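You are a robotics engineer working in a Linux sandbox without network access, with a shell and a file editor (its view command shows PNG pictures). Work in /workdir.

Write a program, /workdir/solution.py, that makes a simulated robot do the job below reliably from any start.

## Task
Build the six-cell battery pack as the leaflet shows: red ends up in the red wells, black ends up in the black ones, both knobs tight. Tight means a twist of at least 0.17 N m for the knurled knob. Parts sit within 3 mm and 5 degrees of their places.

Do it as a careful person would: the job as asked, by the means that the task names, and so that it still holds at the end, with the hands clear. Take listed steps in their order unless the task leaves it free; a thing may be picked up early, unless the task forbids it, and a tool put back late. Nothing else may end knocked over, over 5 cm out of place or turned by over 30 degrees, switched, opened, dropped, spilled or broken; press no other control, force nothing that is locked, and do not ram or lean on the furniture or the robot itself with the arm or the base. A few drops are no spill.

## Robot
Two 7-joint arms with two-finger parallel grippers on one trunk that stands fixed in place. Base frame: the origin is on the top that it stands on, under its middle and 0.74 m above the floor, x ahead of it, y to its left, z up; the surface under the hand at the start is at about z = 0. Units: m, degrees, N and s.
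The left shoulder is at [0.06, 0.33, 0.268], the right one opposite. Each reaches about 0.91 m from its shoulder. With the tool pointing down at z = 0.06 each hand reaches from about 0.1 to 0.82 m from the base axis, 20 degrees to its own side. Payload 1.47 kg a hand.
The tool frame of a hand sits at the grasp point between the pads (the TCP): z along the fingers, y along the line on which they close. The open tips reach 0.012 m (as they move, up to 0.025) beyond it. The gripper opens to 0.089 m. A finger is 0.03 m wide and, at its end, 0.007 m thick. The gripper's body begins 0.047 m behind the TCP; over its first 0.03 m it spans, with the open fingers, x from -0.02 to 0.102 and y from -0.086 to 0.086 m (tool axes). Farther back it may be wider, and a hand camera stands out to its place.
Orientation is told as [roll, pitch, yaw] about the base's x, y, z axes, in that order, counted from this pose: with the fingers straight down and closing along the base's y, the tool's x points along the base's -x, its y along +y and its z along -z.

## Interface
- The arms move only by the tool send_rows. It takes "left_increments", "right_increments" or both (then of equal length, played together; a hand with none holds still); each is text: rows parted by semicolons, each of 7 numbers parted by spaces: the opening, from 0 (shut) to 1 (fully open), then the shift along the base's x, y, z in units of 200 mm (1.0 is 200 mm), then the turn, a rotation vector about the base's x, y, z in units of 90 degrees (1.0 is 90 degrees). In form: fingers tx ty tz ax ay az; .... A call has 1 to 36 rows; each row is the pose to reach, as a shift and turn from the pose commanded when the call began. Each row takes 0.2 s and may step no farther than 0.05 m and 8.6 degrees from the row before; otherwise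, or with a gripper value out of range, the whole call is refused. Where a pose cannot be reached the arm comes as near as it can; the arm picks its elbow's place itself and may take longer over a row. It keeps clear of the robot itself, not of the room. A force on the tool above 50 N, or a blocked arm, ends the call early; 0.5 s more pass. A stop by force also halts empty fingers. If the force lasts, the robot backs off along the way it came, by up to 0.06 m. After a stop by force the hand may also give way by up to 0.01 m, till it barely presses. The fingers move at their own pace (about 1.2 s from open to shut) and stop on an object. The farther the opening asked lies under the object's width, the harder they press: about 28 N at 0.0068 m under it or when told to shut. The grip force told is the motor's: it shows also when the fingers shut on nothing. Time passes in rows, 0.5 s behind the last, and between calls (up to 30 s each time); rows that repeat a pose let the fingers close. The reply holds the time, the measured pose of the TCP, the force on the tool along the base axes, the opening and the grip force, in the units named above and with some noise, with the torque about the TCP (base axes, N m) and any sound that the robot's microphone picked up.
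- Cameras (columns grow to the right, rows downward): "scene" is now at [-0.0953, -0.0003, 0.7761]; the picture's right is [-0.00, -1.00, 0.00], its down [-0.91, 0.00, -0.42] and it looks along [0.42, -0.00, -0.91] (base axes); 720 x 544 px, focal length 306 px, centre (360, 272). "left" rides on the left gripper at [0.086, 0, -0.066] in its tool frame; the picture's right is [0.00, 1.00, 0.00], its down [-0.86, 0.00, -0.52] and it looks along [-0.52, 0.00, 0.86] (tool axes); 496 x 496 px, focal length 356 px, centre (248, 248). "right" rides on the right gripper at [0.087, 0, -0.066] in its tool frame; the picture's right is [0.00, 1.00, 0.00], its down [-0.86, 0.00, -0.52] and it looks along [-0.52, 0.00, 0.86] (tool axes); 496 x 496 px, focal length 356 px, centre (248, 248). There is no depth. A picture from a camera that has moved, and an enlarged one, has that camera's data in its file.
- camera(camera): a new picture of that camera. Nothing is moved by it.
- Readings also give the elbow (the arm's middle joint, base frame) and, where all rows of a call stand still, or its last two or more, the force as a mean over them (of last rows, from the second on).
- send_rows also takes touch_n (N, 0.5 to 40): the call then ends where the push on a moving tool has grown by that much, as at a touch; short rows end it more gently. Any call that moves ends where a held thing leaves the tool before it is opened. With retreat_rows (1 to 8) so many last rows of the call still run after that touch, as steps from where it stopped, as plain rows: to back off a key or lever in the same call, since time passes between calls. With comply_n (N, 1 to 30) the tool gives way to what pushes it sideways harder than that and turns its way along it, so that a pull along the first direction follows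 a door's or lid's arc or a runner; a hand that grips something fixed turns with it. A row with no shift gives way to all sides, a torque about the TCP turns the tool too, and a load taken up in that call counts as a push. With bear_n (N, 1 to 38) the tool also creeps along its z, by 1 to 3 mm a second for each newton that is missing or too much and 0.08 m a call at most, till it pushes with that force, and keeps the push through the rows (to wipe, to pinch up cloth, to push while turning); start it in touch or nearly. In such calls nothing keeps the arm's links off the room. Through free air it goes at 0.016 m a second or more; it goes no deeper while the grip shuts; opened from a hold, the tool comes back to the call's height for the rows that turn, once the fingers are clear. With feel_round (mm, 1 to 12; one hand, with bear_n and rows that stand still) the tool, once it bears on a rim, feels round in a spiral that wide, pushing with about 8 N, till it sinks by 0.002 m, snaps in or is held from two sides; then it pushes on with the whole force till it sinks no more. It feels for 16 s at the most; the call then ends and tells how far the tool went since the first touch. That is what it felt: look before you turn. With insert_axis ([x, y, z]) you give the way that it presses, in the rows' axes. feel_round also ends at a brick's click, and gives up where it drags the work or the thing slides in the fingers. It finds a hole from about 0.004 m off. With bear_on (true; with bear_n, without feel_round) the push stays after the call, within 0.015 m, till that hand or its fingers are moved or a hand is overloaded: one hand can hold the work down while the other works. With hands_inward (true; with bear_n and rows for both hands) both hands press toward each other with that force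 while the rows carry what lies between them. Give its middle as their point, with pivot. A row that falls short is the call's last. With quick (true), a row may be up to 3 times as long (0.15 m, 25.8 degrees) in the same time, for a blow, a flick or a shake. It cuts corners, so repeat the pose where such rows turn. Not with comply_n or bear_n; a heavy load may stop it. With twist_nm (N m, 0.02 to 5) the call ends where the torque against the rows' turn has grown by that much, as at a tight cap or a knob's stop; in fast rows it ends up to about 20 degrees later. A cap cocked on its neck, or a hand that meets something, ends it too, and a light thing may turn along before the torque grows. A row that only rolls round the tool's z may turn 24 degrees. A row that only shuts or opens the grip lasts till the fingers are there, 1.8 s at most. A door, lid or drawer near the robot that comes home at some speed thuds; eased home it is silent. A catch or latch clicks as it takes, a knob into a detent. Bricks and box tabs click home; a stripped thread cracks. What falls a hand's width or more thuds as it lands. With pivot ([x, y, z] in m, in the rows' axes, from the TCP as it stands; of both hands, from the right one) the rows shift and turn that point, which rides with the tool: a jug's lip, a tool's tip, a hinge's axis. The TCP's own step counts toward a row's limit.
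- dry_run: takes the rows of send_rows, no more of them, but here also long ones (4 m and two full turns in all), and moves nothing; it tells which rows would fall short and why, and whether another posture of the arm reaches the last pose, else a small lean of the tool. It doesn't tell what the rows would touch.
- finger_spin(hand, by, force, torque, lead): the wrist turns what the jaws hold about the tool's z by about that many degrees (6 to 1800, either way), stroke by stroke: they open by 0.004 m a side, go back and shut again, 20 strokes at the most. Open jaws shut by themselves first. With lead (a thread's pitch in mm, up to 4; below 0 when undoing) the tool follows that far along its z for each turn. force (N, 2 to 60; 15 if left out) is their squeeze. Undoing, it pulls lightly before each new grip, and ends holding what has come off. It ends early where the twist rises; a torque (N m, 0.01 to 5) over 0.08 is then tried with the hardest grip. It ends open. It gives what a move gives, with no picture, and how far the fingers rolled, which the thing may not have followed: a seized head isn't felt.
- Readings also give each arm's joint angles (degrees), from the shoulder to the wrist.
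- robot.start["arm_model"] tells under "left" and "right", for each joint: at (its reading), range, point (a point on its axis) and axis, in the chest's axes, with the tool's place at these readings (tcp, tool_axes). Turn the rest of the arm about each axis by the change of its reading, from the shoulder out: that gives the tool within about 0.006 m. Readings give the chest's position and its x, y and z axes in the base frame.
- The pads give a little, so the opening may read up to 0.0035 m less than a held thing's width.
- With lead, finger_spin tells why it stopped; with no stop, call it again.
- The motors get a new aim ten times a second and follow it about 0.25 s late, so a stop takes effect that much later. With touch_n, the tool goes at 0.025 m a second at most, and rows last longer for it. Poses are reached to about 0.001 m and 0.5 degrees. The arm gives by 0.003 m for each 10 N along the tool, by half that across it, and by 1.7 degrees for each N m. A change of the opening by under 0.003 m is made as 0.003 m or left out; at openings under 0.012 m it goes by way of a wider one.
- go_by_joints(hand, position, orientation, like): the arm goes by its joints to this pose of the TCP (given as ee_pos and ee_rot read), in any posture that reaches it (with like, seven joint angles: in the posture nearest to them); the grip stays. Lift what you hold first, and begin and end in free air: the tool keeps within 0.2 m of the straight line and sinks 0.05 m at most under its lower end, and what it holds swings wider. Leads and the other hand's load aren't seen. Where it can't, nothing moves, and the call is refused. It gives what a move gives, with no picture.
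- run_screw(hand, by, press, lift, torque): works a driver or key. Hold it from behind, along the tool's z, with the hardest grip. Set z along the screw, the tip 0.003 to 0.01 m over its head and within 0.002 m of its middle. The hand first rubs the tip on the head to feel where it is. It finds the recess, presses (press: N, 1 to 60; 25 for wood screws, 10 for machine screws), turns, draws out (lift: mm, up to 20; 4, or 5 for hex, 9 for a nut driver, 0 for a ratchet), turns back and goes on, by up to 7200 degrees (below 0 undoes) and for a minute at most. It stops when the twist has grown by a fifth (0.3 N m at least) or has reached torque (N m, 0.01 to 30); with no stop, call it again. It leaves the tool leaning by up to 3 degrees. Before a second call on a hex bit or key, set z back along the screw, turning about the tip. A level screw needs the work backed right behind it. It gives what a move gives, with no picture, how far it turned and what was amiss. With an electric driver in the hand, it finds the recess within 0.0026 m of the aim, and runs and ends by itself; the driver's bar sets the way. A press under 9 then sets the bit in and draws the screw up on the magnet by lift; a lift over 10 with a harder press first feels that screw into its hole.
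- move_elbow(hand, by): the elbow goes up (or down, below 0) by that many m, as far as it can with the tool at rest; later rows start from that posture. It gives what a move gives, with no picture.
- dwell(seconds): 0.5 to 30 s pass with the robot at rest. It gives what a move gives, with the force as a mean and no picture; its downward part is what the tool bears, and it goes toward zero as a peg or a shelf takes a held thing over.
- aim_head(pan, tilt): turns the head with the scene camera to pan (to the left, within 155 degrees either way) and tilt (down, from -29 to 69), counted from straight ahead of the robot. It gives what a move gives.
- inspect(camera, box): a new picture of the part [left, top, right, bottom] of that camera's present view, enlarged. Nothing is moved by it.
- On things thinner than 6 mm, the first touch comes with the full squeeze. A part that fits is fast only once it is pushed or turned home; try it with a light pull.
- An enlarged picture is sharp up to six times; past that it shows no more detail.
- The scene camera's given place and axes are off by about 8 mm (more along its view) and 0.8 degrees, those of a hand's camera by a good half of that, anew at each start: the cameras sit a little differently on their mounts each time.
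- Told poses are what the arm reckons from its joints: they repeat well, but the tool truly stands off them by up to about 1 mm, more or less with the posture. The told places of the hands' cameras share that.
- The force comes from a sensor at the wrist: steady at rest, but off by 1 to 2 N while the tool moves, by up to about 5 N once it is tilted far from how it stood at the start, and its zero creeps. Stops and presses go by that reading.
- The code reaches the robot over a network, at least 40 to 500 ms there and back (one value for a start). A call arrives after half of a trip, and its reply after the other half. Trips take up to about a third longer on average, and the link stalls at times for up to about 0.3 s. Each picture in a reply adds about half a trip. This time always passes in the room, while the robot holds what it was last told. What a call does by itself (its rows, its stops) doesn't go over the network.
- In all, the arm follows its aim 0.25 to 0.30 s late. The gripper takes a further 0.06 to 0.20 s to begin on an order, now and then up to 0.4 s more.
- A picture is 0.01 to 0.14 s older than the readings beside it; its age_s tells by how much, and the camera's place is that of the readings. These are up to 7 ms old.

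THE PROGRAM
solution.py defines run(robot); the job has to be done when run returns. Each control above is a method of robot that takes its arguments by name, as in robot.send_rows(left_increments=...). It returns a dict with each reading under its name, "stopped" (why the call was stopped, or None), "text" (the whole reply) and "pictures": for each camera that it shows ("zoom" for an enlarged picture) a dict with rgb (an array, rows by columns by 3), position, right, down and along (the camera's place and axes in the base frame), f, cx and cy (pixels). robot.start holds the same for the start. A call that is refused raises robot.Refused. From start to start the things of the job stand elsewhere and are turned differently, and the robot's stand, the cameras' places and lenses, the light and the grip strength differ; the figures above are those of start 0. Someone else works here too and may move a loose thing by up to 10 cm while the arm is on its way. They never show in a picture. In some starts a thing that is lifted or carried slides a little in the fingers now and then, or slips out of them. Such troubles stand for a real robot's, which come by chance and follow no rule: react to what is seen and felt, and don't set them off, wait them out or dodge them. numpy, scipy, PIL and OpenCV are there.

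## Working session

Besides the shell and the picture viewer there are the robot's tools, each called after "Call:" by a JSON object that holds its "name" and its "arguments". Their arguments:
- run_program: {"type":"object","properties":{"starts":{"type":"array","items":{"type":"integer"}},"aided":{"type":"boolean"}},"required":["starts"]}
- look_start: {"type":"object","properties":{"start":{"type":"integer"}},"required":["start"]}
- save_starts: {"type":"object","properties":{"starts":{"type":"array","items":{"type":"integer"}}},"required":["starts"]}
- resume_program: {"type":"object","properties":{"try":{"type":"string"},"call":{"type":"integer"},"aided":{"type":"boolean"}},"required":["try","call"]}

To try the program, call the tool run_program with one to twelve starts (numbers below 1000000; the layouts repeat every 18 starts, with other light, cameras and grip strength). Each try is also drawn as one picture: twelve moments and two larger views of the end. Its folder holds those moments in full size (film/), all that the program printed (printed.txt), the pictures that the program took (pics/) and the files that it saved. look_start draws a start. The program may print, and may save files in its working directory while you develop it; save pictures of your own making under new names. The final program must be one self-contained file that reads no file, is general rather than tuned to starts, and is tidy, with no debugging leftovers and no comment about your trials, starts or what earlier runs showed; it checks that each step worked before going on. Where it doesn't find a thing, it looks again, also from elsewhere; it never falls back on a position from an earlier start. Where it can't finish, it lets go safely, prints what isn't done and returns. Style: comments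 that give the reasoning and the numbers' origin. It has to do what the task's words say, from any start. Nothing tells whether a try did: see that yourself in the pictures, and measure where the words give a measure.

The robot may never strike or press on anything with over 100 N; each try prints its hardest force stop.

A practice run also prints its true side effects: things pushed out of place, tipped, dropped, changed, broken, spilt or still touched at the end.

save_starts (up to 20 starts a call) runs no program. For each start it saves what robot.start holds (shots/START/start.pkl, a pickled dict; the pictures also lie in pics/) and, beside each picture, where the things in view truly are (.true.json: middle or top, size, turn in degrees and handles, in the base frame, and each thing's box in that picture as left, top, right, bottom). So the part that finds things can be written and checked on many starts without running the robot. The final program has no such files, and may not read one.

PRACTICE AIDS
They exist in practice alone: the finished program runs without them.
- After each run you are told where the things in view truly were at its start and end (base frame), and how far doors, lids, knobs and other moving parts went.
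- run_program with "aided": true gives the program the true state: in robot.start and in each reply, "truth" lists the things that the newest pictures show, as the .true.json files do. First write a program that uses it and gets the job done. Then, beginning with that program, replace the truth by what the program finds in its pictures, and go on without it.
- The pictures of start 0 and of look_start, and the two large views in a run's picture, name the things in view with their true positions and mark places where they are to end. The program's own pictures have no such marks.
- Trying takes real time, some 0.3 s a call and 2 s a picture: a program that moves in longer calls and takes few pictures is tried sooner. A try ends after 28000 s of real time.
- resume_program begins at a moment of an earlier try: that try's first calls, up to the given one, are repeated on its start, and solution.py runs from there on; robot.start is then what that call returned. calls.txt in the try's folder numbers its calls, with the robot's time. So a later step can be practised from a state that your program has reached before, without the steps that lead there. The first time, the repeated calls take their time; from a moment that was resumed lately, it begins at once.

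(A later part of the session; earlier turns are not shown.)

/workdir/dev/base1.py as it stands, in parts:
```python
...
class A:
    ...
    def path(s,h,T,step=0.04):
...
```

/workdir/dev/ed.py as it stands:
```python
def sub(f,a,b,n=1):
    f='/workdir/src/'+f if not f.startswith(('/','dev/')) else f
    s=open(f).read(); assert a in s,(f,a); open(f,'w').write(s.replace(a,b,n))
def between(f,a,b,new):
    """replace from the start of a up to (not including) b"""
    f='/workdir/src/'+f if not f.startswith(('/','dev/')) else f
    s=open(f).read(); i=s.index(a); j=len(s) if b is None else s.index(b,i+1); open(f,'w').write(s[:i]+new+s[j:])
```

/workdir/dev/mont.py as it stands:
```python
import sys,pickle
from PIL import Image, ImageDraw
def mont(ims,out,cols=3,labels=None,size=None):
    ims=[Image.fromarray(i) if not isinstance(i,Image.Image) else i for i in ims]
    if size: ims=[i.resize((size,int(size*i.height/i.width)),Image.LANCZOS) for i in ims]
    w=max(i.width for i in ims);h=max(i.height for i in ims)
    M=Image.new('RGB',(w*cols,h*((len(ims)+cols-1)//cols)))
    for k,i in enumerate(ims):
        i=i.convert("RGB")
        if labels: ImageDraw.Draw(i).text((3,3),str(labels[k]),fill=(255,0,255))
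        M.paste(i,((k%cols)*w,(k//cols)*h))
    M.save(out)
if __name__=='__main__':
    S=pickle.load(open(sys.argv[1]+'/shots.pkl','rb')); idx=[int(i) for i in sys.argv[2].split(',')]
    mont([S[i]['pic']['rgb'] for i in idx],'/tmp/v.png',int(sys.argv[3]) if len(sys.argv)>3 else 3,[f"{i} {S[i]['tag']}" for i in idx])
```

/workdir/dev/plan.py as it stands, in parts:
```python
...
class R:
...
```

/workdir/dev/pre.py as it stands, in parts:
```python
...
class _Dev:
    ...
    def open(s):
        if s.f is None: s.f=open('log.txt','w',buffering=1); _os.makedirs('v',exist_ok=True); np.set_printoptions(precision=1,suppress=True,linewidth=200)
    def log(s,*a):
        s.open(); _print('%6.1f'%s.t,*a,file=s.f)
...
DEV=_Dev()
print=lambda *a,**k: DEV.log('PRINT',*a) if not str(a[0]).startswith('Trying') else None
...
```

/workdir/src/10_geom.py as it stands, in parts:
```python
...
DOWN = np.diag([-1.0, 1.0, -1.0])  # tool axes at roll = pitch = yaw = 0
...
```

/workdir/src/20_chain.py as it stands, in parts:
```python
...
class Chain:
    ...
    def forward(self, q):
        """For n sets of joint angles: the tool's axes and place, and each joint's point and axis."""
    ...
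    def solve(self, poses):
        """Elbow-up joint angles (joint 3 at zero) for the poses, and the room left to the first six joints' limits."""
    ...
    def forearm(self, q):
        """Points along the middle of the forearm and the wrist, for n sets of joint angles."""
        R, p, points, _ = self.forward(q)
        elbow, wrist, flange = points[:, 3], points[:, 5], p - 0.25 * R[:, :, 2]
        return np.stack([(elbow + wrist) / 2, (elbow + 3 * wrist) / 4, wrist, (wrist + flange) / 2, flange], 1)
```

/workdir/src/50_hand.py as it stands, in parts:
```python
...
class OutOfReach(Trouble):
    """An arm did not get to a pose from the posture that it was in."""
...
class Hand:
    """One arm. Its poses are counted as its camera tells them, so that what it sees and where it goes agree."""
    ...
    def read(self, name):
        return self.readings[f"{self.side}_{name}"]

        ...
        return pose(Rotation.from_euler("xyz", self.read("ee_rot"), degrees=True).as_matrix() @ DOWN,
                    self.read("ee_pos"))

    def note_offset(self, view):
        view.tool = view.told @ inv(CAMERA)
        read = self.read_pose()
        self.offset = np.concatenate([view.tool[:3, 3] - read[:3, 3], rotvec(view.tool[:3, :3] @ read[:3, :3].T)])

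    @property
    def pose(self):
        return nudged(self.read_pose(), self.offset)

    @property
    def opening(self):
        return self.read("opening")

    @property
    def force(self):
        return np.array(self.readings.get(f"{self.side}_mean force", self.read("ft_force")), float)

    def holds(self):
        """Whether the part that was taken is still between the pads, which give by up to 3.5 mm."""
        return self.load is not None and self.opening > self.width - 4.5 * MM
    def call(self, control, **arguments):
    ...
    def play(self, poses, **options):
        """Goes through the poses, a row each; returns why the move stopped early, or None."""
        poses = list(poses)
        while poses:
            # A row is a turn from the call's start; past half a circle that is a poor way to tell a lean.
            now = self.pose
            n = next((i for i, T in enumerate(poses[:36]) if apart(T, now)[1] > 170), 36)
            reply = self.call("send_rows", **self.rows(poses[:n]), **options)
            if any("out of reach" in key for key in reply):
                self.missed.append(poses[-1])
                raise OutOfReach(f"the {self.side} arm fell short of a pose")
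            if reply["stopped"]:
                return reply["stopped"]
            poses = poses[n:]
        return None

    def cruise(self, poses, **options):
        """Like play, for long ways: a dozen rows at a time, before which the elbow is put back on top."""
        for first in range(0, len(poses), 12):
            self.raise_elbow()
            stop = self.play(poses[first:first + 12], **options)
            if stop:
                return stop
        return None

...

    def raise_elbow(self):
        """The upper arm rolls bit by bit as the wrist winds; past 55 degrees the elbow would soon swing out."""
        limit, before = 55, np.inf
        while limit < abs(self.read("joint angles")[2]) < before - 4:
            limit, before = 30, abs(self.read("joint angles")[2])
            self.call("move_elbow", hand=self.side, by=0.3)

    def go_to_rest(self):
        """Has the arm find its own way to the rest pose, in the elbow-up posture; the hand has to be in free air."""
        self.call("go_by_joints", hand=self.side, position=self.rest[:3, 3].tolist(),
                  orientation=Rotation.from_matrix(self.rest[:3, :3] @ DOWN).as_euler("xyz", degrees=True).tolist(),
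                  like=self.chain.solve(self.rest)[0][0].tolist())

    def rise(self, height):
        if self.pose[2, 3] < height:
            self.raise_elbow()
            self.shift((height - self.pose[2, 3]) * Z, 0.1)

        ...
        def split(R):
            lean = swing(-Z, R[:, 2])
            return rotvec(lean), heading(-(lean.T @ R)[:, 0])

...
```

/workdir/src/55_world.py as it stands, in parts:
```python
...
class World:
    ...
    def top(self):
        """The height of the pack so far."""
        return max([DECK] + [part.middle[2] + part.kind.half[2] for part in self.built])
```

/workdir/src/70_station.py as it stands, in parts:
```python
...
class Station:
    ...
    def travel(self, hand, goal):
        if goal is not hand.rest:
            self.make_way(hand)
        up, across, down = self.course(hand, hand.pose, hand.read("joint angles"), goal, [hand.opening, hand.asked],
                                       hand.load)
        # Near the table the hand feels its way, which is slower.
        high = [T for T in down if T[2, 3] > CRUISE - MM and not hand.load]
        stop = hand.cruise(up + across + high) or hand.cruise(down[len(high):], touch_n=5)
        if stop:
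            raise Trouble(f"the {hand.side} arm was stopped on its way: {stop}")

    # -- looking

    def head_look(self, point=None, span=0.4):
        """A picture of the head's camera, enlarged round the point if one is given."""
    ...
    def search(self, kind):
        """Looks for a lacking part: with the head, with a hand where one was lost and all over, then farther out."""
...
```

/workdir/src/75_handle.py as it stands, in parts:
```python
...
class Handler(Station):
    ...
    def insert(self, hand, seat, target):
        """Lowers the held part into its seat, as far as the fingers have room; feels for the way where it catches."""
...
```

```bash
cd /workdir; cat > dev/post.py <<'E'
import re,glob,sys,numpy as np
rows=[]
for f in sorted(glob.glob('/workdir/runs/02[135]_*/log.txt')+glob.glob('/workdir/runs/018_*/log.txt')):
    for i,l in enumerate(open(f)):
        if "'touch_n': 5}" in l or 'leant' in l:
            m=re.search(r'\.\d+ (\w) send_rows.*?\(([-\d.]+) ([-\d.]+) ([-\d.]+)\|y([-\d.]+) t([\d.]+)\).* q \[(.*?)\] e([\d.]+)(.*)',l)
            if not m: continue
            q=[int(x) for x in m[7].split()]
            rows.append((f.split('/')[-2],i+1,m[1],*map(float,m.groups()[1:6]),q,float(m[8]),m[9][:70]))
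print(len(rows))
j3=np.array([abs(r[8][2]) for r in rows]); j4=np.array([r[8][3] for r in rows]); e=np.array([r[9] for r in rows])
print(np.percentile(j3,[50,90,99,100]),np.percentile(j4,[50,90,99,100]),np.percentile(e,[0,1,10,50]))
for r in rows:
    if abs(r[8][2])>62 or r[8][3]>166 or r[9]<0.42 or 'leant' in r[10]: print(*r)
E
python3 dev/post.py | cut -c1-200 | head -120
```

```text
1657
[ 39.    66.   139.88 174.  ] [143. 162. 174. 180.] [0.29 0.35 0.5  0.56]
018_start20 159 l 108.3 162.5 60.2 -2.1 130.0 [93, -20, 36, 176, -35, 56, 152] 0.56  
018_start20 169 l 354.6 -10.5 92.8 76.1 140.4 [132, -45, -102, 147, -20, 14, 118] 0.47  
018_start20 595 l 269.6 -29.6 149.5 -90.2 179.8 [-13, -13, 71, 135, 16, 50, -43] 0.56  
018_start20 636 r 205.7 -4.0 63.7 149.7 159.7 [-16, -21, 93, 148, 3, 37, -76] 0.54  
018_start20 646 r 349.9 -170.1 59.5 61.2 171.4 [-32, -6, 64, 150, 1, 40, -31] 0.56  
018_start20 673 r 269.3 19.1 154.0 132.2 179.3 [-7, -14, 64, 136, 16, 52, -85] 0.56  
018_start20 711 r 219.1 300.0 58.1 84.5 172.3 [43, 58, 48, 75, -36, 64, 7] 0.39  
018_start23 86 r 289.6 238.5 118.9 74.9 179.9 [-76, -44, 131, 87, 36, 65, -27] 0.45  
018_start23 96 r 305.9 44.7 123.2 59.5 179.7 [-53, -13, 108, 130, 18, 47, -16] 0.55  
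018_start23 375 l 208.9 -154.2 46.8 0.4 179.8 [-48, -46, 115, 116, 54, 54, 38] 0.45  
018_start23 434 r 315.0 -246.9 57.7 -83.2 179.8 [-22, -25, 48, 167, 34, 35, 78] 0.55  
018_start23 602 l 319.9 68.9 153.7 83.0 179.8 [-33, -46, 71, 141, 48, 68, 90] 0.48  
018_start24 165 l 416.6 -2.3 111.4 81.0 119.6 [-84, -66, 122, 78, 4, 97, 121] 0.36  stopped in row 3 (left hand): the held thing left the tool
018_start24 443 r 326.1 -280.1 57.9 16.5 179.8 [-16, -21, 32, 168, 21, 32, -20] 0.56  
018_start24 480 l 227.2 -263.4 69.9 -32.8 166.9 [54, 56, 35, 66, -27, 80, 54] 0.4  
018_start24 571 l 320.1 21.0 151.3 -90.3 179.9 [-16, -15, 64, 137, 18, 51, -54] 0.56  
018_start24 610 r 304.0 291.3 61.6 0.2 179.7 [-84, -60, 133, 69, 43, 68, 48] 0.38  
018_start24 685 r 304.9 292.0 60.3 -14.8 179.8 [-79, -67, 120, 68, 56, 74, 59] 0.36  
018_start25 104 r 283.0 -30.2 169.5 127.9 179.6 [-54, 37, 114, 139, -38, 64, -44] 0.51  
018_start27 118 l 255.4 95.9 117.5 30.0 179.7 [-18, -56, 67, 154, 55, 68, 38] 0.45  
018_start27 127 l 332.1 20.2 171.2 -62.5 179.6 [-24, -21, 69, 134, 24, 56, -33] 0.55  
018_start27 385 r 319.7 44.3 128.7 90.2 179.7 [-8, 12, 65, 128, -15, 48, -24] 0.55  
018_start27 448 l 319.6 12.5 129.5 -90.2 179.7 [-17, -8, 67, 138, 11, 46, -48] 0.56  
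018_start27 469 r 419.1 -317.4 62.8 -59.9 140.0 [-69, -20, 88, 156, -51, 26, 127] 0.55  
018_start27 482 r 420.4 -317.0 61.3 -59.8 140.1 [-67, -40, 95, 160, -2, 16, 92] 0.49  
018_start27 495 r 419.2 -317.6 62.0 -60.1 140.2 [-68, -32, 91, 159, -27, 18, 110] 0.52  
018_start27 508 r 418.8 -317.5 62.9 -60.1 140.2 [-67, -34, 91, 160, -21, 17, 106] 0.51  
018_start27 522 r 419.7 -316.4 62.0 -59.8 140.2 [-66, -39, 95, 160, -3, 16, 92] 0.49  
018_start31 68 r 307.8 -4.9 123.3 59.8 179.7 [-13, -6, 66, 139, 8, 44, -13] 0.56  
018_start31 94 r 257.5 251.9 117.4 75.2 179.7 [-74, -45, 131, 86, 36, 66, -24] 0.45  
018_start31 104 r 332.8 -30.4 171.4 122.5 179.2 [-65, 18, 116, 134, -20, 56, -58] 0.55  
018_start31 364 r 320.6 3.5 129.8 89.8 179.8 [-14, -2, 66, 135, 2, 46, -39] 0.56  
018_start31 389 l 276.5 -332.1 58.0 -58.5 179.6 [-98, -59, 161, 57, 18, 66, 6] 0.37  
018_start31 398 l 321.3 -38.5 129.0 -89.8 179.7 [-84, -6, 139, 130, 5, 46, -39] 0.56  
018_start31 485 r 300.6 -180.2 62.3 -90.1 179.9 [-32, -43, 73, 162, 58, 51, 81] 0.49  
018_start31 495 r 320.9 -30.4 149.5 -90.1 179.8 [-35, -41, 77, 136, 45, 64, 104] 0.5  
018_start31 545 r 320.9 18.1 155.0 131.7 179.8 [-35, 29, 94, 129, -35, 59, -52] 0.53  
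018_start31 593 l 320.4 -77.1 155.9 64.3 179.8 [-48, -53, 89, 116, 56, 75, 83] 0.45  
018_start32 63 l 198.6 251.2 120.7 -29.9 160.3 [2, -45, 30, 167, 18, 75, -18] 0.51  
018_start32 89 l 207.4 117.8 117.3 -135.2 179.7 [34, -37, 24, 167, 18, 49, -94] 0.53  
018_start32 321 l 283.0 -5.2 179.6 -89.9 179.8 [-13, -23, 65, 134, 24, 58, -53] 0.55  
018_start32 418 r 248.4 43.9 131.9 0.1 179.8 [-25, -27, 85, 134, 34, 53, 37] 0.53  
018_start32 440 r 318.4 -225.0 58.6 -97.4 179.9 [-31, -30, 63, 164, 44, 39, 88] 0.53  
018_start32 523 l 250.9 -129.3 61.7 -90.1 179.8 [-62, -32, 126, 120, 36, 46, -47] 0.5  
018_start32 533 l 270.1 18.5 150.5 -90.0 179.6 [-60, 25, 118, 142, -28, 54, -12] 0.54  
018_start32 587 r 353.5 -81.9 56.3 -28.9 179.9 [-57, -21, 100, 145, 36, 37, 43] 0.54  
018_start32 617 l 269.5 67.7 154.6 74.5 179.9 [-18, -48, 64, 147, 46, 68, 89] 0.48  
018_start33 101 l 331.1 -30.6 171.2 -60.1 179.8 [-18, 2, 71, 126, -2, 54, -6] 0.56  
018_start33 354 l 233.3 -141.0 58.0 -27.2 179.8 [-52, -42, 116, 118, 49, 53, 9] 0.47  
018_start33 364 l 320.0 -4.8 129.1 -89.9 179.7 [-36, -8, 88, 135, 10, 46, -46] 0.56  
018_start33 389 l 290.4 -329.8 58.2 -45.9 179.7 [-89, -68, 133, 52, 45, 74, 8] 0.34  
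018_start33 398 l 320.5 -38.4 129.3 -90.1 179.6 [-56, -14, 109, 128, 17, 49, -48] 0.55  
018_start33 495 r 299.5 -180.1 63.0 -89.7 179.8 [-32, -45, 74, 161, 59, 53, 80] 0.49  
018_start33 504 r 320.2 -30.2 150.4 -89.7 179.8 [-35, -43, 77, 136, 47, 65, 103] 0.49  
018_start33 618 r 398.7 -130.0 60.6 -29.8 179.7 [-66, -30, 99, 141, 45, 44, 28] 0.52  
018_start33 630 r 319.2 18.1 153.8 130.2 179.4 [-17, -3, 70, 131, 3, 51, -79] 0.56  
018_start33 668 l 393.6 307.7 61.9 85.5 170.2 [-62, -12, 64, 154, 35, 37, 58] 0.56  
018_start33 680 l 392.1 -141.4 56.5 56.9 124.3 [68, 64, 6, 57, -46, 100, 139] 0.35  
018_start34 94 r 290.3 262.2 118.0 74.8 179.6 [-81, -48, 135, 79, 35, 68, -24] 0.44  
018_start34 104 r 331.8 -30.0 172.4 117.7 179.9 [-70, 17, 120, 135, -18, 55, -56] 0.56  
018_start34 389 l 270.3 -325.9 58.2 -119.3 179.8 [51, 64, 42, 59, -40, 70, -31] 0.36  
018_start34 399 l 318.9 -38.1 129.3 -89.9 179.8 [-7, 9, 63, 130, -11, 47, -27] 0.55  
018_start34 425 r 235.3 -244.2 70.8 -28.4 148.6 [-18, -22, 21, 167, 36, 62, 6] 0.56  
018_start34 497 r 298.9 -180.4 62.1 -90.1 179.9 [-33, -46, 74, 161, 60, 54, 80] 0.48  
018_start34 507 r 319.4 -29.2 150.1 -90.2 180.0 [-36, -43, 77, 135, 47, 66, 103] 0.49  
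018_start34 544 l 289.6 108.1 60.3 -15.2 179.8 [-18, -19, 67, 158, 32, 35, 6] 0.55  
018_start34 553 l 320.0 18.7 154.0 73.9 179.7 [-36, -42, 78, 134, 46, 65, 89] 0.49  
018_start37 58 r 263.8 66.5 117.3 90.1 179.8 [-6, 14, 70, 131, -18, 46, -14] 0.55  
018_start37 240 r 335.0 64.1 118.4 60.1 179.8 [-64, -22, 116, 123, 27, 50, -24] 0.53  
018_start37 411 r 198.1 -197.1 52.5 57.2 144.2 [67, -20, 9, 173, -37, 52, 44] 0.56  
018_start37 521 r 397.8 -218.2 58.4 -29.8 179.8 [-44, -4, 63, 152, 7, 30, 43] 0.56  
018_start37 568 r 299.6 -229.4 63.0 -90.1 179.7 [-29, -39, 63, 167, 50, 46, 78] 0.51  
018_start37 581 r 319.7 -79.7 149.3 -90.1 179.7 [-27, -38, 67, 143, 40, 61, 102] 0.51  
018_start37 619 r 251.1 193.4 60.1 75.1 179.9 [-67, -42, 129, 105, 40, 53, -31] 0.46  
018_start37 629 r 318.9 -32.0 153.9 118.4 179.6 [-61, 23, 113, 138, -26, 53, -49] 0.55  
018_start40 61 r 300.9 325.9 117.8 75.1 179.8 [-92, -63, 135, 48, 40, 80, -19] 0.37  
018_start40 71 r 307.4 45.5 122.8 60.8 179.7 [-79, -7, 135, 130, 6, 46, -9] 0.56  
018_start40 127 l 204.5 329.8 60.8 0.0 149.8 [-14, -19, 15, 167, 5, 62, -5] 0.56  
018_start40 182 r 279.7 301.3 118.2 74.9 179.6 [-79, -59, 125, 66, 46, 76, -24] 0.39  
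018_start40 193 r 307.1 -3.8 178.4 119.3 179.6 [-71, 14, 126, 134, -14, 55, -56] 0.56  
018_start40 430 l 342.5 45.7 131.5 0.1 179.8 [-18, -10, 63, 139, 13, 46, 36] 0.56  
018_start40 455 l 269.5 -227.4 58.1 6.1 179.9 [-70, -51, 127, 94, 46, 60, 49] 0.43  
018_start40 466 l 319.7 12.3 130.2 90.0 179.7 [-39, -40, 84, 135, 47, 61, 106] 0.5  
018_start40 500 r 319.5 -12.7 129.9 -89.8 179.7 [-41, -52, 82, 133, 56, 71, 99] 0.45  
018_start40 588 l 265.5 156.4 60.6 -119.9 179.8 [10, -22, 36, 168, 24, 33, -97] 0.56  
018_start40 599 l 319.6 69.3 153.9 76.3 179.7 [-36, -53, 72, 140, 53, 73, 80] 0.46  
018_start54 59 l 379.0 112.9 118.3 30.1 179.9 [-29, -13, 64, 143, 17, 44, 51] 0.56  
018_start54 113 l 106.8 168.6 60.7 -1.2 130.3 [94, -21, 36, 177, -33, 57, 152] 0.56  
018_start54 143 r 209.1 140.4 117.5 74.9 179.9 [-47, -28, 115, 119, 32, 53, -25] 0.52  
018_start54 183 r 152.1 77.7 57.1 177.4 179.7 [-39, -18, 118, 138, 28, 37, -121] 0.54  
018_start54 213 r 349.9 -96.8 71.7 -42.8 137.8 [-50, -62, 102, 128, 27, 65, 80] 0.4  
018_start54 263 l 282.7 -173.5 97.1 173.6 139.5 [-44, -42, 116, 124, -6, 24, -98] 0.47  
018_start54 275 l 344.2 -103.5 67.3 -69.5 152.5 [-82, -21, 143, 132, 79, 14, -78] 0.53  
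018_start54 525 l 377.7 -254.2 58.1 -160.1 179.7 [38, 56, 37, 71, -34, 64, -82] 0.4  
018_start54 560 r 283.4 -311.0 55.2 -163.5 150.3 [-53, -25, 40, 170, 56, 56, 100] 0.55  
018_start54 720 r 389.7 282.6 60.8 179.9 179.7 [43, 65, 40, 54, -38, 72, -104] 0.36  
018_start54 749 r 256.0 290.5 60.2 -14.9 179.9 [46, 54, 40, 76, -36, 62, 106] 0.41  
018_start54 759 r 270.1 68.2 154.9 135.8 179.8 [-20, 43, 93, 125, -48, 67, -39] 0.48  
018_start54 803 r 391.4 295.5 60.8 179.8 179.7 [46, 68, 40, 47, -38, 74, -105] 0.34  
018_start54 831 r 350.4 -99.0 60.9 -29.6 179.9 [-51, -9, 91, 149, 17, 32, 56] 0.56  
021_start25 90 l 256.5 179.8 118.4 -74.8 179.8 [7, -43, 34, 167, 28, 54, -59] 0.51  
021_start25 100 l 283.5 -30.4 171.5 -60.5 179.4 [-16, -16, 72, 132, 17, 55, -16] 0.56  
021_start25 165 l 200.2 338.1 54.8 -0.3 149.8 [-30, -21, 32, 168, 11, 61, -11] 0.56  
021_start25 175 l 350.8 9.3 56.6 18.6 179.7 [-69, -22, 118, 135, 32, 38, 43] 0.53  
021_start25 317 l 259.5 -30.1 180.7 -13.4 179.7 [-4, -17, 63, 133, 18, 57, 34] 0.56  
021_start25 478 r 270.9 6.8 129.3 90.1 179.5 [-8, -12, 66, 140, 15, 46, -43] 0.56  
021_start25 502 l 246.3 -303.3 57.9 -38.7 179.8 [48, 56, 41, 72, -37, 64, 53] 0.4  
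021_start25 512 l 271.0 -39.5 130.6 -89.9 179.8 [-31, 10, 92, 134, -14, 47, -19] 0.56  
021_start25 536 r 154.9 -158.7 59.1 -6.0 124.2 [78, -10, 36, 172, -49, 60, 161] 0.56  
021_start25 583 r 250.4 -180.2 62.8 -89.8 179.7 [-1, -36, 50, 171, 42, 42, 99] 0.53  
021_start25 647 l 270.7 16.9 153.1 73.2 179.5 [-30, -60, 73, 138, 58, 79, 84] 0.43  
021_start25 693 l 354.9 -151.5 56.0 -79.3 151.6 [46, 58, 30, 62, -30, 95, -5] 0.38  
021_start25 736 r 330.7 -154.9 59.5 -60.1 179.8 [-33, -22, 72, 157, 37, 36, 66] 0.55  
021_start27 375 r 268.2 -308.4 71.1 -88.9 139.2 [-39, -27, 10, 176, 54, 59, 21] 0.55  
021_start27 475 r 319.3 -14.1 129.4 -89.9 179.4 [-37, -35, 83, 136, 43, 57, 108] 0.51  
021_start27 566 r 298.4 -130.4 63.2 -89.7 179.7 [-30, -36, 77, 157, 53, 46, 92] 0.51  
021_start27 577 r 320.3 19.3 149.9 -90.2 180.0 [-41, -38, 86, 128, 44, 63, 111] 0.5  
021_start27 623 l 319.8 67.8 151.3 76.2 179.5 [-22, -31, 65, 142, 33, 57, 95] 0.53  
```

```bash
cd /workdir; sed -i 's/^    if abs(r\[8\]\[2\])>62.*/    if (r[8][3]>171 or r[8][5]<15 or abs(r[8][4])>75 or r[9]<0.33 or "leant" in r[10]) and r[0][:3]!="018": print(*r)/' dev/post.py; python3 dev/post.py | cut -c1-200 | head -120; grep -l leant runs/*/log.txt; python3 -c "
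import pickle
s=pickle.load(open('shots/0/start.pkl','rb')); print(s['arm_model']['left']['range'])"
```

```text
1657
[ 39.    66.   139.88 174.  ] [143. 162. 174. 180.] [0.29 0.35 0.5  0.56]
021_start25 536 r 154.9 -158.7 59.1 -6.0 124.2 [78, -10, 36, 172, -49, 60, 161] 0.56  
021_start27 375 r 268.2 -308.4 71.1 -88.9 139.2 [-39, -27, 10, 176, 54, 59, 21] 0.55  
021_start27 668 r 398.2 -100.5 61.2 58.9 158.1 [10, 2, 29, 153, 55, 8, -74] 0.56  
021_start39 159 l 361.1 7.6 71.3 120.5 146.8 [-30, 17, 73, 147, 55, 12, 103] 0.54  
021_start39 474 r 158.5 -114.9 46.7 0.8 179.8 [35, -28, 42, 174, 35, 33, 42] 0.54  
021_start43 529 r 154.6 -158.7 59.5 -6.0 124.4 [70, -12, 45, 172, -47, 59, 159] 0.56  
021_start45 591 r 269.0 -308.0 71.0 -89.1 139.1 [-48, -28, 20, 176, 57, 62, 19] 0.55  
021_start57 128 l 148.6 231.3 61.2 -3.7 150.1 [-2, -31, 36, 172, 31, 68, 2] 0.54  
021_start57 188 r 368.3 -3.9 75.1 85.7 120.1 [-2, 12, 32, 147, 108, 44, -158] 0.55  
021_start57 525 r 158.3 -117.0 46.2 0.8 179.6 [35, -29, 42, 174, 35, 34, 42] 0.54  
021_start61 132 r 189.5 293.2 58.4 89.2 120.0 [-56, -46, 131, 118, 150, 42, -129] 0.45  
021_start61 178 r 355.0 -31.2 73.2 104.8 120.2 [8, 14, 13, 143, 81, 57, -153] 0.54  
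021_start61 503 r 153.5 -159.9 58.8 -5.3 124.1 [72, -11, 43, 173, -48, 59, 160] 0.56  
021_start64 514 r 385.9 -228.9 71.5 -150.5 150.1 [-27, -18, 57, 163, 107, 14, 79] 0.56  
021_start64 525 r 394.1 -229.8 60.1 60.2 144.0 [4, -7, 6, 161, 88, 28, -133] 0.56  
021_start64 652 l 212.2 222.6 62.1 171.3 165.5 [23, -30, 20, 172, 7, 50, -155] 0.55  
021_start66 129 l 182.3 108.5 61.9 176.9 150.1 [97, -27, -23, 175, -67, 43, -51] 0.55  
021_start66 139 l 405.2 -108.9 73.5 -103.5 120.2 [149, -74, -112, 128, -25, 10, -70] 0.33  
021_start66 142 l 406.1 -111.7 59.8 -104.5 119.9 [150, -76, -113, 127, -26, 9, -72] 0.32   the left forearm leant on something, up to 23 N: 
021_start66 144 l 406.0 -111.6 59.0 -104.4 120.1 [150, -76, -113, 126, -26, 9, -72] 0.32   the left forearm leant on something, up to 22 N: 
021_start66 145 l 405.7 -109.5 115.2 -103.5 120.3 [146, -71, -107, 129, -24, 13, -67] 0.35   the left forearm leant on something, up to 20 N: 
021_start66 419 r 295.8 -304.0 59.0 135.0 179.8 [10, -27, -5, 175, -4, 33, -126] 0.55  
021_start66 494 r 394.1 -240.6 59.6 59.7 143.8 [12, -7, -5, 161, 86, 28, -132] 0.56  
021_start67 541 l 264.8 204.1 61.0 44.9 179.9 [-5, -35, 47, 172, 40, 40, 49] 0.53  
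021_start81 385 r 267.7 -306.5 70.5 -88.7 139.0 [-47, -28, 19, 176, 57, 62, 19] 0.55  
021_start81 756 r 389.6 -104.8 56.4 28.4 123.4 [-39, -61, 107, 161, 172, 38, -102] 0.4  
023_start45 442 r 267.8 -307.8 71.8 -88.9 139.3 [-38, -28, 9, 176, 53, 58, 22] 0.55  
023_start45 856 r 399.1 -82.1 60.3 62.8 148.3 [19, 4, 20, 148, 97, 11, -118] 0.56  
023_start64 750 l 212.1 221.0 62.5 172.2 165.3 [20, -30, 24, 172, 10, 50, -156] 0.55  
023_start65 471 l 213.4 361.5 62.2 -51.6 150.0 [-14, -30, 32, 174, -5, 56, -37] 0.55  
023_start68 536 r 300.3 -302.8 71.9 -84.0 149.9 [-8, -25, -7, 172, 41, 43, 39] 0.56  
023_start69 754 l 394.3 -141.4 56.1 65.1 124.0 [-102, -75, 160, 39, -21, 106, 132] 0.29  
023_start73 658 r 388.1 -212.5 72.6 45.3 150.1 [35, -11, -10, 162, 91, 8, -110] 0.57  
023_start73 807 r 262.2 -382.7 62.9 27.3 170.3 [-34, -33, 31, 173, 15, 45, -47] 0.54  
023_start74 680 r 251.1 -181.4 63.1 -90.1 179.5 [18, -29, 26, 173, 22, 36, 113] 0.55  
023_start74 719 r 250.2 -180.0 62.9 -90.0 179.7 [16, -30, 30, 173, 24, 36, 112] 0.54  
023_start74 903 l 215.3 301.8 62.6 -108.8 139.9 [-22, -20, -4, 172, 29, 62, -156] 0.56  
023_start76 151 l 210.9 328.6 62.2 -0.1 160.0 [-16, -32, 20, 173, 12, 58, -9] 0.54  
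023_start81 449 r 268.2 -307.4 70.6 -89.0 139.5 [-39, -28, 10, 176, 54, 58, 22] 0.55  
025_start72 195 l 145.3 89.8 59.8 -177.4 155.2 [124, -59, -66, 180, -95, 60, -42] 0.44  
025_start72 208 l 338.2 -176.8 64.2 -105.5 110.3 [176, -74, -133, 103, -115, -28, 25] 0.31   the left wrist leant on something, up to 19 N: 
025_start72 211 l 340.1 -176.8 64.0 -106.4 110.1 [176, -74, -133, 103, -115, -28, 24] 0.31   the left wrist leant on something, up to 28 N: 
025_start72 212 l 343.1 -177.8 64.3 -106.3 110.0 [175, -75, -132, 103, -114, -27, 24] 0.31   the left wrist leant on something, up to 32 N:  hardest press of bas
025_start72 213 l 334.3 -178.0 63.2 -106.1 109.8 [174, -76, -131, 105, -114, -25, 22] 0.31   the left wrist leant on something, up to 39 N:  hardest press of bas
025_start72 214 l 333.4 -177.5 64.2 -106.1 109.5 [174, -76, -131, 105, -114, -26, 22] 0.31  stopped in row 2 (left hand): the arm was blocked (hand on something 
025_start74 974 r 249.9 -180.5 61.9 -89.8 179.9 [19, -29, 26, 173, 22, 35, 114] 0.55  
025_start74 1141 r 227.3 -133.4 72.4 19.9 171.6 [22, -35, 44, 174, 31, 33, 16] 0.53  
025_start74 1298 l 214.3 302.5 62.4 -108.2 139.8 [-24, -20, -4, 172, 29, 62, -157] 0.56  
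025_start76 185 l 267.9 294.7 73.4 98.1 140.1 [-34, -26, 10, 174, 51, 59, 34] 0.55  
025_start76 249 l 209.9 328.1 61.5 -0.3 160.2 [-19, -33, 24, 174, 15, 58, -11] 0.54  
025_start76 282 r 427.6 -63.8 72.3 75.8 130.3 [4, 10, 21, 144, 102, 35, -145] 0.55  
025_start76 324 l 403.5 72.0 70.7 -34.0 128.2 [14, 4, 14, 152, 127, 33, -136] 0.56  
025_start76 389 r 427.8 -60.7 71.5 75.4 130.0 [-13, 12, 39, 144, 103, 31, -148] 0.55  
025_start76 463 l 404.9 72.2 70.3 -33.7 128.4 [6, 4, 23, 152, 127, 33, -137] 0.56  
025_start76 501 l 345.4 -224.8 63.8 -55.3 132.9 [24, 39, 39, 113, -130, 22, 116] 0.47  
025_start76 718 l 402.0 17.4 69.0 99.5 109.7 [56, 70, 2, 50, -28, 126, 155] 0.32  
025_start78 275 l 400.6 16.8 105.7 -94.3 120.4 [6, 10, 18, 141, 89, 51, -146] 0.55  
025_start78 703 l 488.8 205.5 63.7 -179.9 160.0 [-9, 7, 21, 147, -44, 10, -125] 0.55  
025_start78 1549 l 304.2 290.6 59.9 -14.8 179.9 [-18, -29, 36, 172, 29, 36, -25] 0.55  
025_start78 1822 r 371.2 -85.9 61.0 45.1 120.0 [9, 1, 25, 164, 166, 45, -176] 0.56  
025_start78 1943 r 380.3 -113.4 56.4 92.6 124.6 [-8, 11, 17, 149, 81, 53, -155] 0.55  
025_start79 184 r 199.8 330.3 57.8 72.5 128.3 [66, 40, 13, 100, 112, 16, -117] 0.46  
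025_start79 196 r 350.4 -48.5 63.9 85.9 142.1 [39, 2, -2, 151, 90, 27, -132] 0.56  
025_start79 769 r 151.2 -159.5 58.6 -5.8 124.5 [82, -10, 32, 172, -49, 60, 161] 0.56  
025_start79 825 r 249.0 -179.1 63.0 -90.0 179.9 [20, -29, 24, 173, 20, 35, 115] 0.55  
025_start80 513 r 228.8 -291.6 66.3 -19.4 156.6 [-26, -33, 24, 173, 34, 60, -10] 0.54  
025_start82 1043 l 211.2 220.7 61.2 170.9 165.3 [30, -28, 12, 172, 2, 50, -151] 0.55  
025_start83 182 l 403.0 -0.5 69.7 98.2 110.1 [63, 75, -14, 41, -19, 127, 148] 0.29  
025_start83 293 r 401.1 -23.2 83.5 91.4 119.6 [-3, 15, 26, 142, 93, 49, -152] 0.54  
025_start83 595 l 213.6 363.5 61.8 -51.9 149.9 [-14, -29, 31, 173, -5, 56, -37] 0.54  
025_start83 1106 r 394.2 -89.6 59.9 60.1 153.9 [-4, 4, 45, 151, 77, 5, -95] 0.56  
025_start83 1379 l 211.3 235.4 61.6 170.7 165.9 [23, -32, 18, 174, 6, 50, -158] 0.54  
025_start84 266 l 186.5 106.6 60.4 176.8 160.1 [93, -28, -29, 174, -59, 37, -68] 0.55  
025_start84 363 r 379.8 -233.6 72.1 175.7 149.8 [17, -13, -8, 165, -100, 9, -69] 0.57  
025_start84 377 r 399.8 -151.1 82.4 89.9 120.5 [61, 18, -62, 147, 84, 77, -155] 0.54  
025_start84 999 l 264.1 186.5 61.4 -105.0 179.7 [17, -26, 23, 172, 19, 34, -83] 0.55  
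025_start85 241 r 341.5 -226.3 95.9 -16.0 150.0 [33, -30, -10, 174, -66, 26, 98] 0.55  
025_start85 821 l 264.2 205.3 59.5 -44.9 179.9 [-3, -34, 45, 172, 38, 39, -39] 0.53  
025_start86 509 r 303.5 -300.2 70.7 95.4 159.7 [-3, -28, -3, 174, 32, 38, -126] 0.55  
runs/021_start66/log.txt
runs/025_start72/log.txt
[[-175.0, 175.0], [-116.0, 118.0], [-175.0, 175.0], [-3.0, 181.0], [-175.0, 175.0], [-95.0, 178.0], [-175.0, 175.0]]
```

```bash
cd /workdir/dev; cat util.py | head -30; cat > post2.py <<'E'
from plan import *
import re,glob
rb=R(); rb.start=pickle.load(open('/workdir/shots/0/start.pkl','rb'))
H={s[0]:Hand(rb,s,dict(rb.start)) for s in('left','right')}
rows=[]
for f in sorted(glob.glob('/workdir/runs/02[135]_*/log.txt')):
    for i,l in enumerate(open(f)):
        if "'touch_n': 5}" in l:
            m=re.search(r'\.\d+ (\w) send_rows.*?\(([-\d.]+) ([-\d.]+) ([-\d.]+)\|y([-\d.]+) t([\d.]+)\).* q \[(.*?)\] e([\d.]+)(.*)',l)
            if m: rows.append((f.split('/')[-2],i+1,m[1],*map(float,m.groups()[1:6]),[int(x) for x in m[7].split()],float(m[8]),m[9][:40]))
out=[]
for s,h in H.items():
    rr=[r for r in rows if r[2]==s]; q=np.array([r[8] for r in rr],float)
    Rm,p,pts,_=h.chain.forward(q); T=np.array([pose(a,b) for a,b in zip(Rm,p)])
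    q0,_=h.chain.solve(T); p0=h.chain.forward(q0)[2]
    sag=p0[:,3,2]-pts[:,3,2]; fa=(h.chain.forearm(q0)-h.chain.forearm(q))
    out+=[(sag[k],np.linalg.norm(p0[k,3]-pts[k,3]),fa[k,:,2].max(),h.chain.forearm(q[k:k+1])[0,:,2].min(),rr[k],q0[k].round()) for k in range(len(rr))]
out.sort(key=lambda o:-o[0])
print(np.percentile([o[0] for o in out],[50,90,99]))
for o in out[:25]: print('%.3f %.3f %.3f %.3f'%o[:4],*o[4],o[5])
E
export OMP_NUM_THREADS=1; python3 post2.py | cut -c1-220
```

```text
import glob,pickle,sys,time,json,os
sys.path.insert(0,'/workdir/dev')
from mont import mont
from scipy.optimize import least_squares
for _f in sorted(glob.glob('/workdir/src/*.py')):
    exec(compile(open(_f).read(),_f,'exec'))
np.set_printoptions(precision=3,suppress=True,linewidth=160)
def toolpose(r,h): return pose(Rotation.from_euler('xyz',r[h+'_ee_rot'],degrees=True).as_matrix()@DOWN,r[h+'_ee_pos'])
def draw(view,items,up=1,crop=None,found=True,reach=4):
    im=cv2.resize(view.rgb.astype(np.uint8),None,fx=up,fy=up,interpolation=cv2.INTER_CUBIC)
    for shape,T in items:
        p,n,q,w=edges(shape,T,view,reach,4)
        uv=view.project(apply(T,p))
        for a,b,ww in zip(uv,q,w):
            good=ww>0 and np.linalg.norm(a-b)<1.5
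            x,y=((a+0.5)*up-0.5).round().astype(int)
            im[max(y,0):y+1+(up>1),max(x,0):x+1+(up>1)]=(0,255,0) if good else (255,0,255)
    return im
def dimfit(make,x0,scale,views,rounds,verbose=True):
    """make(x)->list of (shape,T,view index list, mount). Free fit of any numbers."""
    x=np.array(x0,float); scale=np.array(scale,float)
    for reach in rounds:
        sets=[]
        for j,(shape,T,vi,mount) in enumerate(make(x)):
            for i in vi:
                v=views[i]; v.pose=v.told@mount
                p,n,q,w=edges(shape,T,v,reach,5)
                _,_,own=outline(shape,T,v,5)
                # express each point as a mix of two piece points
                idx=[]
[0.002 0.017 0.078]
0.173 0.303 0.124 0.174 021_start66 139 l 405.2 -108.9 73.5 -103.5 120.2 [149, -74, -112, 128, -25, 10, -70] 0.33   [  36.   28.    0.  121.   91.   53. -143.]
0.172 0.260 0.150 0.084 025_start72 208 l 338.2 -176.8 64.2 -105.5 110.3 [176, -74, -133, 103, -115, -28, 25] 0.31   the left wrist leant on something, up  [  45.   33.    0.  121.  108.   59. -154.]
0.138 0.288 0.069 0.399 021_start25 647 l 270.7 16.9 153.1 73.2 179.5 [-30, -60, 73, 138, 58, 79, 84] 0.43   [ 56. -12.   0. 143.   1.  49. 128.]
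0.109 0.253 0.051 0.285 025_start72 195 l 145.3 89.8 59.8 -177.4 155.2 [124, -59, -66, 180, -95, 60, -42] 0.44   [ 67. -31.   0. 183. -63.  13. -54.]
0.109 0.253 0.054 0.378 021_start67 422 r 320.2 -37.6 130.6 -89.6 179.9 [-39, -52, 79, 137, 56, 69, 96] 0.46   [ 48.  -7.   0. 142.  -0.  44. 138.]
0.097 0.241 0.048 0.402 021_start61 657 l 270.2 18.1 154.1 59.8 179.7 [-26, -50, 72, 139, 51, 71, 76] 0.47   [ 55. -13.   0. 143.   1.  49. 115.]
0.093 0.236 0.046 0.308 021_start39 718 r 350.5 -178.9 60.0 -74.9 179.9 [-51, -47, 84, 152, 63, 56, 58] 0.47   [ 28.  -7.   0. 157.   2.  30. 102.]
0.090 0.234 0.045 0.366 021_start64 64 l 269.1 121.5 117.7 75.0 179.8 [-19, -52, 64, 156, 52, 65, 80] 0.46   [ 45. -24.   0. 160.   1.  44. 120.]
0.083 0.221 0.041 0.308 021_start67 494 r 299.5 -179.4 62.5 -89.8 179.8 [-33, -46, 75, 161, 60, 54, 80] 0.48   [ 33. -16.   0. 166.   1.  31. 122.]
0.082 0.221 0.041 0.308 021_start57 769 r 350.7 -182.6 61.1 -75.4 179.7 [-51, -44, 83, 153, 61, 53, 59] 0.48   [ 27.  -8.   0. 158.   2.  29. 102.]
0.081 0.219 0.041 0.311 021_start66 556 r 300.5 -180.0 63.0 -89.7 179.7 [-34, -46, 74, 161, 59, 53, 79] 0.48   [ 31. -17.   0. 166.  -1.  31. 122.]
0.079 0.218 0.039 0.402 021_start43 639 l 270.2 17.5 153.9 62.2 179.4 [-23, -45, 72, 139, 47, 67, 81] 0.49   [ 56. -12.   0. 143.   0.  49. 118.]
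0.078 0.215 0.039 0.399 021_start67 505 r 320.3 -30.6 150.8 -89.8 179.7 [-36, -44, 77, 135, 47, 66, 103] 0.49   [ 49.  -7.   0. 138.  -1.  49. 140.]
0.078 0.186 0.040 0.313 023_start74 206 l 359.9 13.9 94.1 -59.8 150.4 [176, -53, -109, 101, -44, 96, 21] 0.43   [ 50.  26.   0. 104.  -6.  79.  -8.]
0.077 0.351 -0.000 0.193 021_start81 756 r 389.6 -104.8 56.4 28.4 123.4 [-39, -61, 107, 161, 172, 38, -102] 0.4   [ 41.  36.   0. 167.  11. -79.   5.]
0.076 0.183 0.040 0.312 025_start74 248 l 360.4 14.5 93.3 -56.7 150.0 [176, -53, -110, 100, -42, 96, 23] 0.43   [ 49.  27.   0. 103.  -4.  80.  -6.]
0.072 0.205 0.036 0.395 021_start66 566 r 320.0 -29.9 150.0 -89.7 179.7 [-35, -42, 77, 136, 46, 65, 103] 0.49   [ 49.  -8.   0. 139.   0.  49. 138.]
0.071 0.207 0.036 0.364 023_start70 107 l 290.2 262.5 117.5 105.2 179.7 [-31, -57, 51, 167, 45, 66, 86] 0.46   [ 16. -40.   0. 170.  -0.  50. 122.]
0.070 0.206 0.035 0.362 021_start45 59 l 256.1 96.1 117.3 14.9 179.6 [-12, -46, 63, 156, 48, 60, 28] 0.49   [ 50. -23.   0. 160.   0.  43.  65.]
0.070 0.175 0.047 0.246 021_start64 665 l 394.9 -103.5 60.2 43.4 139.2 [-67, -59, 121, 99, 11, 57, 101] 0.4   [ 67.  38.   0.  97. -42.  67. 134.]
0.067 0.201 0.033 0.403 021_start81 708 l 319.5 68.5 155.0 76.9 179.5 [-31, -42, 69, 141, 44, 65, 87] 0.5   [ 44. -14.   0. 144.   1.  50. 121.]
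0.066 0.200 0.033 0.364 021_start67 88 r 241.5 -127.8 117.3 0.3 179.8 [-5, -49, 56, 161, 45, 61, 13] 0.48   [ 48. -30.   0. 164.  -1.  46.  49.]
0.062 0.191 0.031 0.400 021_start66 613 l 320.7 18.1 154.5 71.7 179.6 [-35, -39, 78, 134, 44, 64, 88] 0.5   [ 50.  -6.   0. 137.   1.  49. 121.]
0.062 0.194 0.031 0.368 021_start45 367 l 335.5 164.4 118.6 29.9 180.0 [-34, -42, 65, 152, 46, 59, 25] 0.5   [ 31. -19.   0. 155.   1.  44.  60.]
0.060 0.184 0.030 0.397 021_start27 577 r 320.3 19.3 149.9 -90.2 180.0 [-41, -38, 86, 128, 44, 63, 111] 0.5   [ 53.  -0.   0. 131.   0.  49. 143.]
```

```bash
cd /workdir; cp -r src /tmp/src_bak7; cat build.py; cat dev/ed.py; grep -n "FOREARM\|^def alike" -A0 src/*.py; grep -n "def alike" -A8 src/*.py; sed -n 196,204p runs/025_start72/calls.txt | cut -c1-200; cat dev/x_drop.py
```

```text
import glob,sys,re
mode=sys.argv[1] if len(sys.argv)>1 else 'dev'
files=sorted(glob.glob('/workdir/src/*.py'))
src='\n\n\n'.join(open(f).read().strip('\n') for f in files)+'\n'
if mode=='final':
    src=''.join(l for l in src.splitlines(True) if not l.rstrip().endswith('# DEV'))
else:
    src+='\n\n'+open('/workdir/dev/pre.py').read()
    for extra in sys.argv[2:]: src+='\n\n'+open(extra).read()
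compile(src,'solution.py','exec')
open('/workdir/solution.py','w').write(src); print(mode,len(src.splitlines()),'lines')
def sub(f,a,b,n=1):
    f='/workdir/src/'+f if not f.startswith(('/','dev/')) else f
    s=open(f).read(); assert a in s,(f,a); open(f,'w').write(s.replace(a,b,n))
def between(f,a,b,new):
    """replace from the start of a up to (not including) b"""
    f='/workdir/src/'+f if not f.startswith(('/','dev/')) else f
    s=open(f).read(); i=s.index(a); j=len(s) if b is None else s.index(b,i+1); open(f,'w').write(s[:i]+new+s[j:])
src/10_geom.py:96:def alike(poses, others):
--
src/40_shapes.py:15:FOREARM = 58 * MM  # the radius kept free round the forearm and the wrist
--
src/50_hand.py:190:        gap = np.min([thing.distance(arm).min(1) for thing in things], 0) - FOREARM
src/10_geom.py:96:def alike(poses, others):
src/10_geom.py-97-    """For each pose, how many of the others lie within 40 mm of it (seen from above) and 20 degrees."""
src/10_geom.py-98-    others = np.reshape(others, (-1, 4, 4))
src/10_geom.py-99-    aligned = np.einsum("nij,kij->nk", poses[:, :3, :3], others[:, :3, :3]) > 1 + 2 * np.cos(np.radians(20))
src/10_geom.py-100-    return (aligned & (np.linalg.norm(poses[:, None, :2, 3] - others[:, :2, 3], axis=2) < 0.04)).sum(1)
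src/10_geom.py-101-
src/10_geom.py-102-
src/10_geom.py-103-def upright(yaw):
src/10_geom.py-104-    """Tool axes with the fingers straight down and the camera's side toward that heading."""
196 342.5 s send_rows
197 343.6 s move_elbow
198 345.7 s send_rows
199 346.6 s move_elbow
200 347.8 s send_rows
201 348.8 s move_elbow
202 349.5 s send_rows
203 350.4 s move_elbow
204 351.2 s send_rows
# development only: lets go of carried parts at random points of the way
_rng=None; _cruise=Hand.cruise; _travel=Station.travel; _drops=[0]; DEV.most=22
def _travel2(self,hand,goal):
    global _rng
    if _rng is None: _rng=np.random.default_rng(int(abs(hand.robot.start['pictures']['scene']['rgb'].astype(np.int64).sum()))%2**31)
    if hand.load and hand.holds() and _drops[0]<DROPS and _rng.random()<ODDS[hand.load.kind.name]:
        self.make_way(hand)
        up,across,down=self.course(hand,hand.pose,hand.read('joint angles'),goal,[hand.opening,hand.asked],hand.load)
        P=up+across+down; k=len(up)+int(_rng.random()**0.7*len(across)); _drops[0]+=1
        hand.cruise(P[:max(k-2,0)])
        rows=hand.rows(P[max(k-2,0):k+3]); key=list(rows)[0]
        rows[key]=';'.join(' '.join(['%.3f'%min(1,(hand.width+0.012)/OPEN)]+r.split()[1:]) for r in rows[key].split(';'))
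        hand.call('send_rows',**rows); hand.call('dwell',seconds=0.5)
        hand.fingers(0)
        DEV.log('INJECT',hand.load.kind.name,DEV.P(hand.pose),'op %.1f'%(hand.opening/MM))
        raise Trouble('dropped on purpose')
    return _travel(self,hand,goal)
Station.travel=_travel2
DROPS=6; ODDS=dict(cell=0.12,grid=0.45,bridge=0.2,cover=0.45,knob=0.35)
```

```bash
cd /workdir; cat > /tmp/e1.py <<'E'
import sys; sys.path.insert(0,'/workdir/dev')
from ed import *
sub('50_hand.py','''            if any("out of reach" in key for key in reply):
                self.missed.append(poses[-1])
                raise OutOfReach(f"the {self.side} arm fell short of a pose")
''','''            if any("out of reach" in key or "leant on" in key for key in reply):
                self.missed.append(poses[-1])
                raise OutOfReach(f"the {self.side} arm did not get freely to a pose")
''')
sub('50_hand.py','''        """Like play, for long ways: a dozen rows at a time, before which the elbow is put back on top."""
        for first in range(0, len(poses), 12):
            self.raise_elbow()
            stop = self.play(poses[first:first + 12], **options)
''','''        """Like play, for long ways: eight rows at a time, before which the elbow is put back on top."""
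        for first in range(0, len(poses), 8):
            self.raise_elbow()
            stop = self.play(poses[first:first + 8], **options)
''')
sub('50_hand.py','''    def raise_elbow(self):''','''    @property
    def sag(self):
        """How much lower the forearm lies than in the elbow-up posture."""
        planned, actual = self.chain.forearm(np.array([self.chain.solve(self.pose)[0][0], self.read("joint angles")]))
        return (planned - actual)[:, 2].max()

    def raise_elbow(self):''')
between('50_hand.py','    def go_to_rest(self):','    def rise(self','''    def take_posture(self, q):
        R, p = (value[0] for value in self.chain.forward(q[None])[:2])
        self.call("go_by_joints", hand=self.side, position=p.tolist(), like=q.tolist(),
                  orientation=Rotation.from_matrix(R @ DOWN).as_euler("xyz", degrees=True).tolist())

    def go_to_rest(self):
        """Has the arm go to the rest pose by its joints, which unwinds it; the hand has to be in free air."""
        rest = self.chain.solve(self.rest)[0][0]
        try:
            self.take_posture(rest)
        except Trouble:
            # A flipped wrist swings the tool wider than one call may: turn it back in parts, with the forearm raised.
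            ends = np.array([self.read("joint angles"), rest])
            ends[:, [1, 3]] = 0, 70
            for q in (*np.linspace(*ends, 5), rest):
                self.take_posture(q)

''')
sub('70_station.py','''        stop = hand.cruise(up + across + high) or hand.cruise(down[len(high):], touch_n=5)
''','''        stop = hand.cruise(up + across + high)
        # The arm picks its elbow's place itself; swung far out, it would bring the forearm down on things.
        if goal is not hand.rest and hand.sag > 0.09:
            hand.missed.append(goal)
            raise OutOfReach(f"the {hand.side} elbow has swung out")
        stop = stop or hand.cruise(down[len(high):], touch_n=5)
''')
E
python3 /tmp/e1.py
python3 - <<'E'
import pickle
s=pickle.load(open('/workdir/shots/0/start.pkl','rb'))
open('/workdir/dev/x_unwind.py','w').write('''
def run(robot):
    DEV.log(list(robot.start))
    st=robot.start
    if 'arm_model' not in st: st['arm_model']=%r
    if 'left' not in st.get('pictures',{}): st['pictures']=robot.camera(camera='left')['pictures']
    h=Hand(robot,'left',dict(st))
    DEV.log('sag',h.sag,h.askew)
    try:
        h.go_to_rest()
    except Trouble as t: DEV.log('T',t)
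    DEV.log('sag',h.sag,h.askew)
'''%(s['arm_model'],))
E
python3 build.py dev dev/x_unwind.py
```

```text
dev 2392 lines
```

Call:
{"name": "resume_program", "arguments": {"try": "025_start72", "call": 200, "aided": true}}

```text
start 72: the program ran to its end; ended at 350 s after 4 calls; force stops 0; side effects: dp cell0 is still touched; picture: runs/026_start72/film.png
truly, at the start (base frame, m): round cell middle [0.143, 0.077, 0.01], turned -93.0 degrees; round cell middle [0.138, 0.167, 0.011], turned -92.0 degrees; round cell middle [0.285, 0.165, 0.047], turned 10.0 degrees; round cell middle [0.355, 0.26, 0.047], turned 60.0 degrees; round cell middle [0.355, 0.2, 0.047], turned 110.0 degrees; round cell middle [0.379, 0.112, 0.047], turned -93.0 degrees; cell grid middle [0.371, 0.0, 0.019], turned -86.0 degrees; contact bridge middle [0.267, -0.296, 0.016], turned 17.0 degrees; contact bridge middle [0.177, -0.078, 0.016], turned -52.0 degrees; contact bridge middle [0.385, -0.252, 0.018], turned -160.0 degrees; pack cover middle [0.25, -0.13, 0.025], turned -90.0 degrees; knurled knob middle [0.255, 0.29, 0.019], turned 110.0 degrees; knurled knob middle [0.397, 0.282, 0.019], turned -172.0 degrees; pack leaflet middle [0.552, 0.001, 0.133], turned -92.0 degrees; cell carrier middle [0.27, 0.027, 0.063], turned -90.0 degrees; pack kit board middle [0.3, 0.02, 0.017], turned -90.0 degrees
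truly, at the end (base frame, m): round cell middle [0.461, 0.413, 0.483], turned 86.0 degrees; round cell middle [0.282, 0.021, 0.051], turned -75.0 degrees; round cell middle [0.284, 0.165, 0.047], turned 10.0 degrees; round cell middle [0.354, 0.26, 0.047], turned 60.0 degrees; round cell middle [0.354, 0.2, 0.047], turned 110.0 degrees; round cell middle [0.257, 0.045, 0.051], turned -119.0 degrees; cell grid middle [0.37, 0.0, 0.019], turned -86.0 degrees; contact bridge middle [0.267, -0.297, 0.016], turned 17.0 degrees; contact bridge middle [0.176, -0.078, 0.016], turned -52.0 degrees; contact bridge middle [0.385, -0.252, 0.018], turned -160.0 degrees; pack cover middle [0.25, -0.13, 0.025], turned -90.0 degrees; knurled knob middle [0.254, 0.29, 0.019], turned 110.0 degrees; knurled knob middle [0.396, 0.282, 0.019], turned -172.0 degrees; motor jig middle [0.28, -0.75, 0.043], turned -90.0 degrees; ball bearing middle [0.245, -0.61, 0.023], turned -90.0 degrees; brass spacer middle [0.34, -0.61, 0.024], turned -90.0 degrees
```

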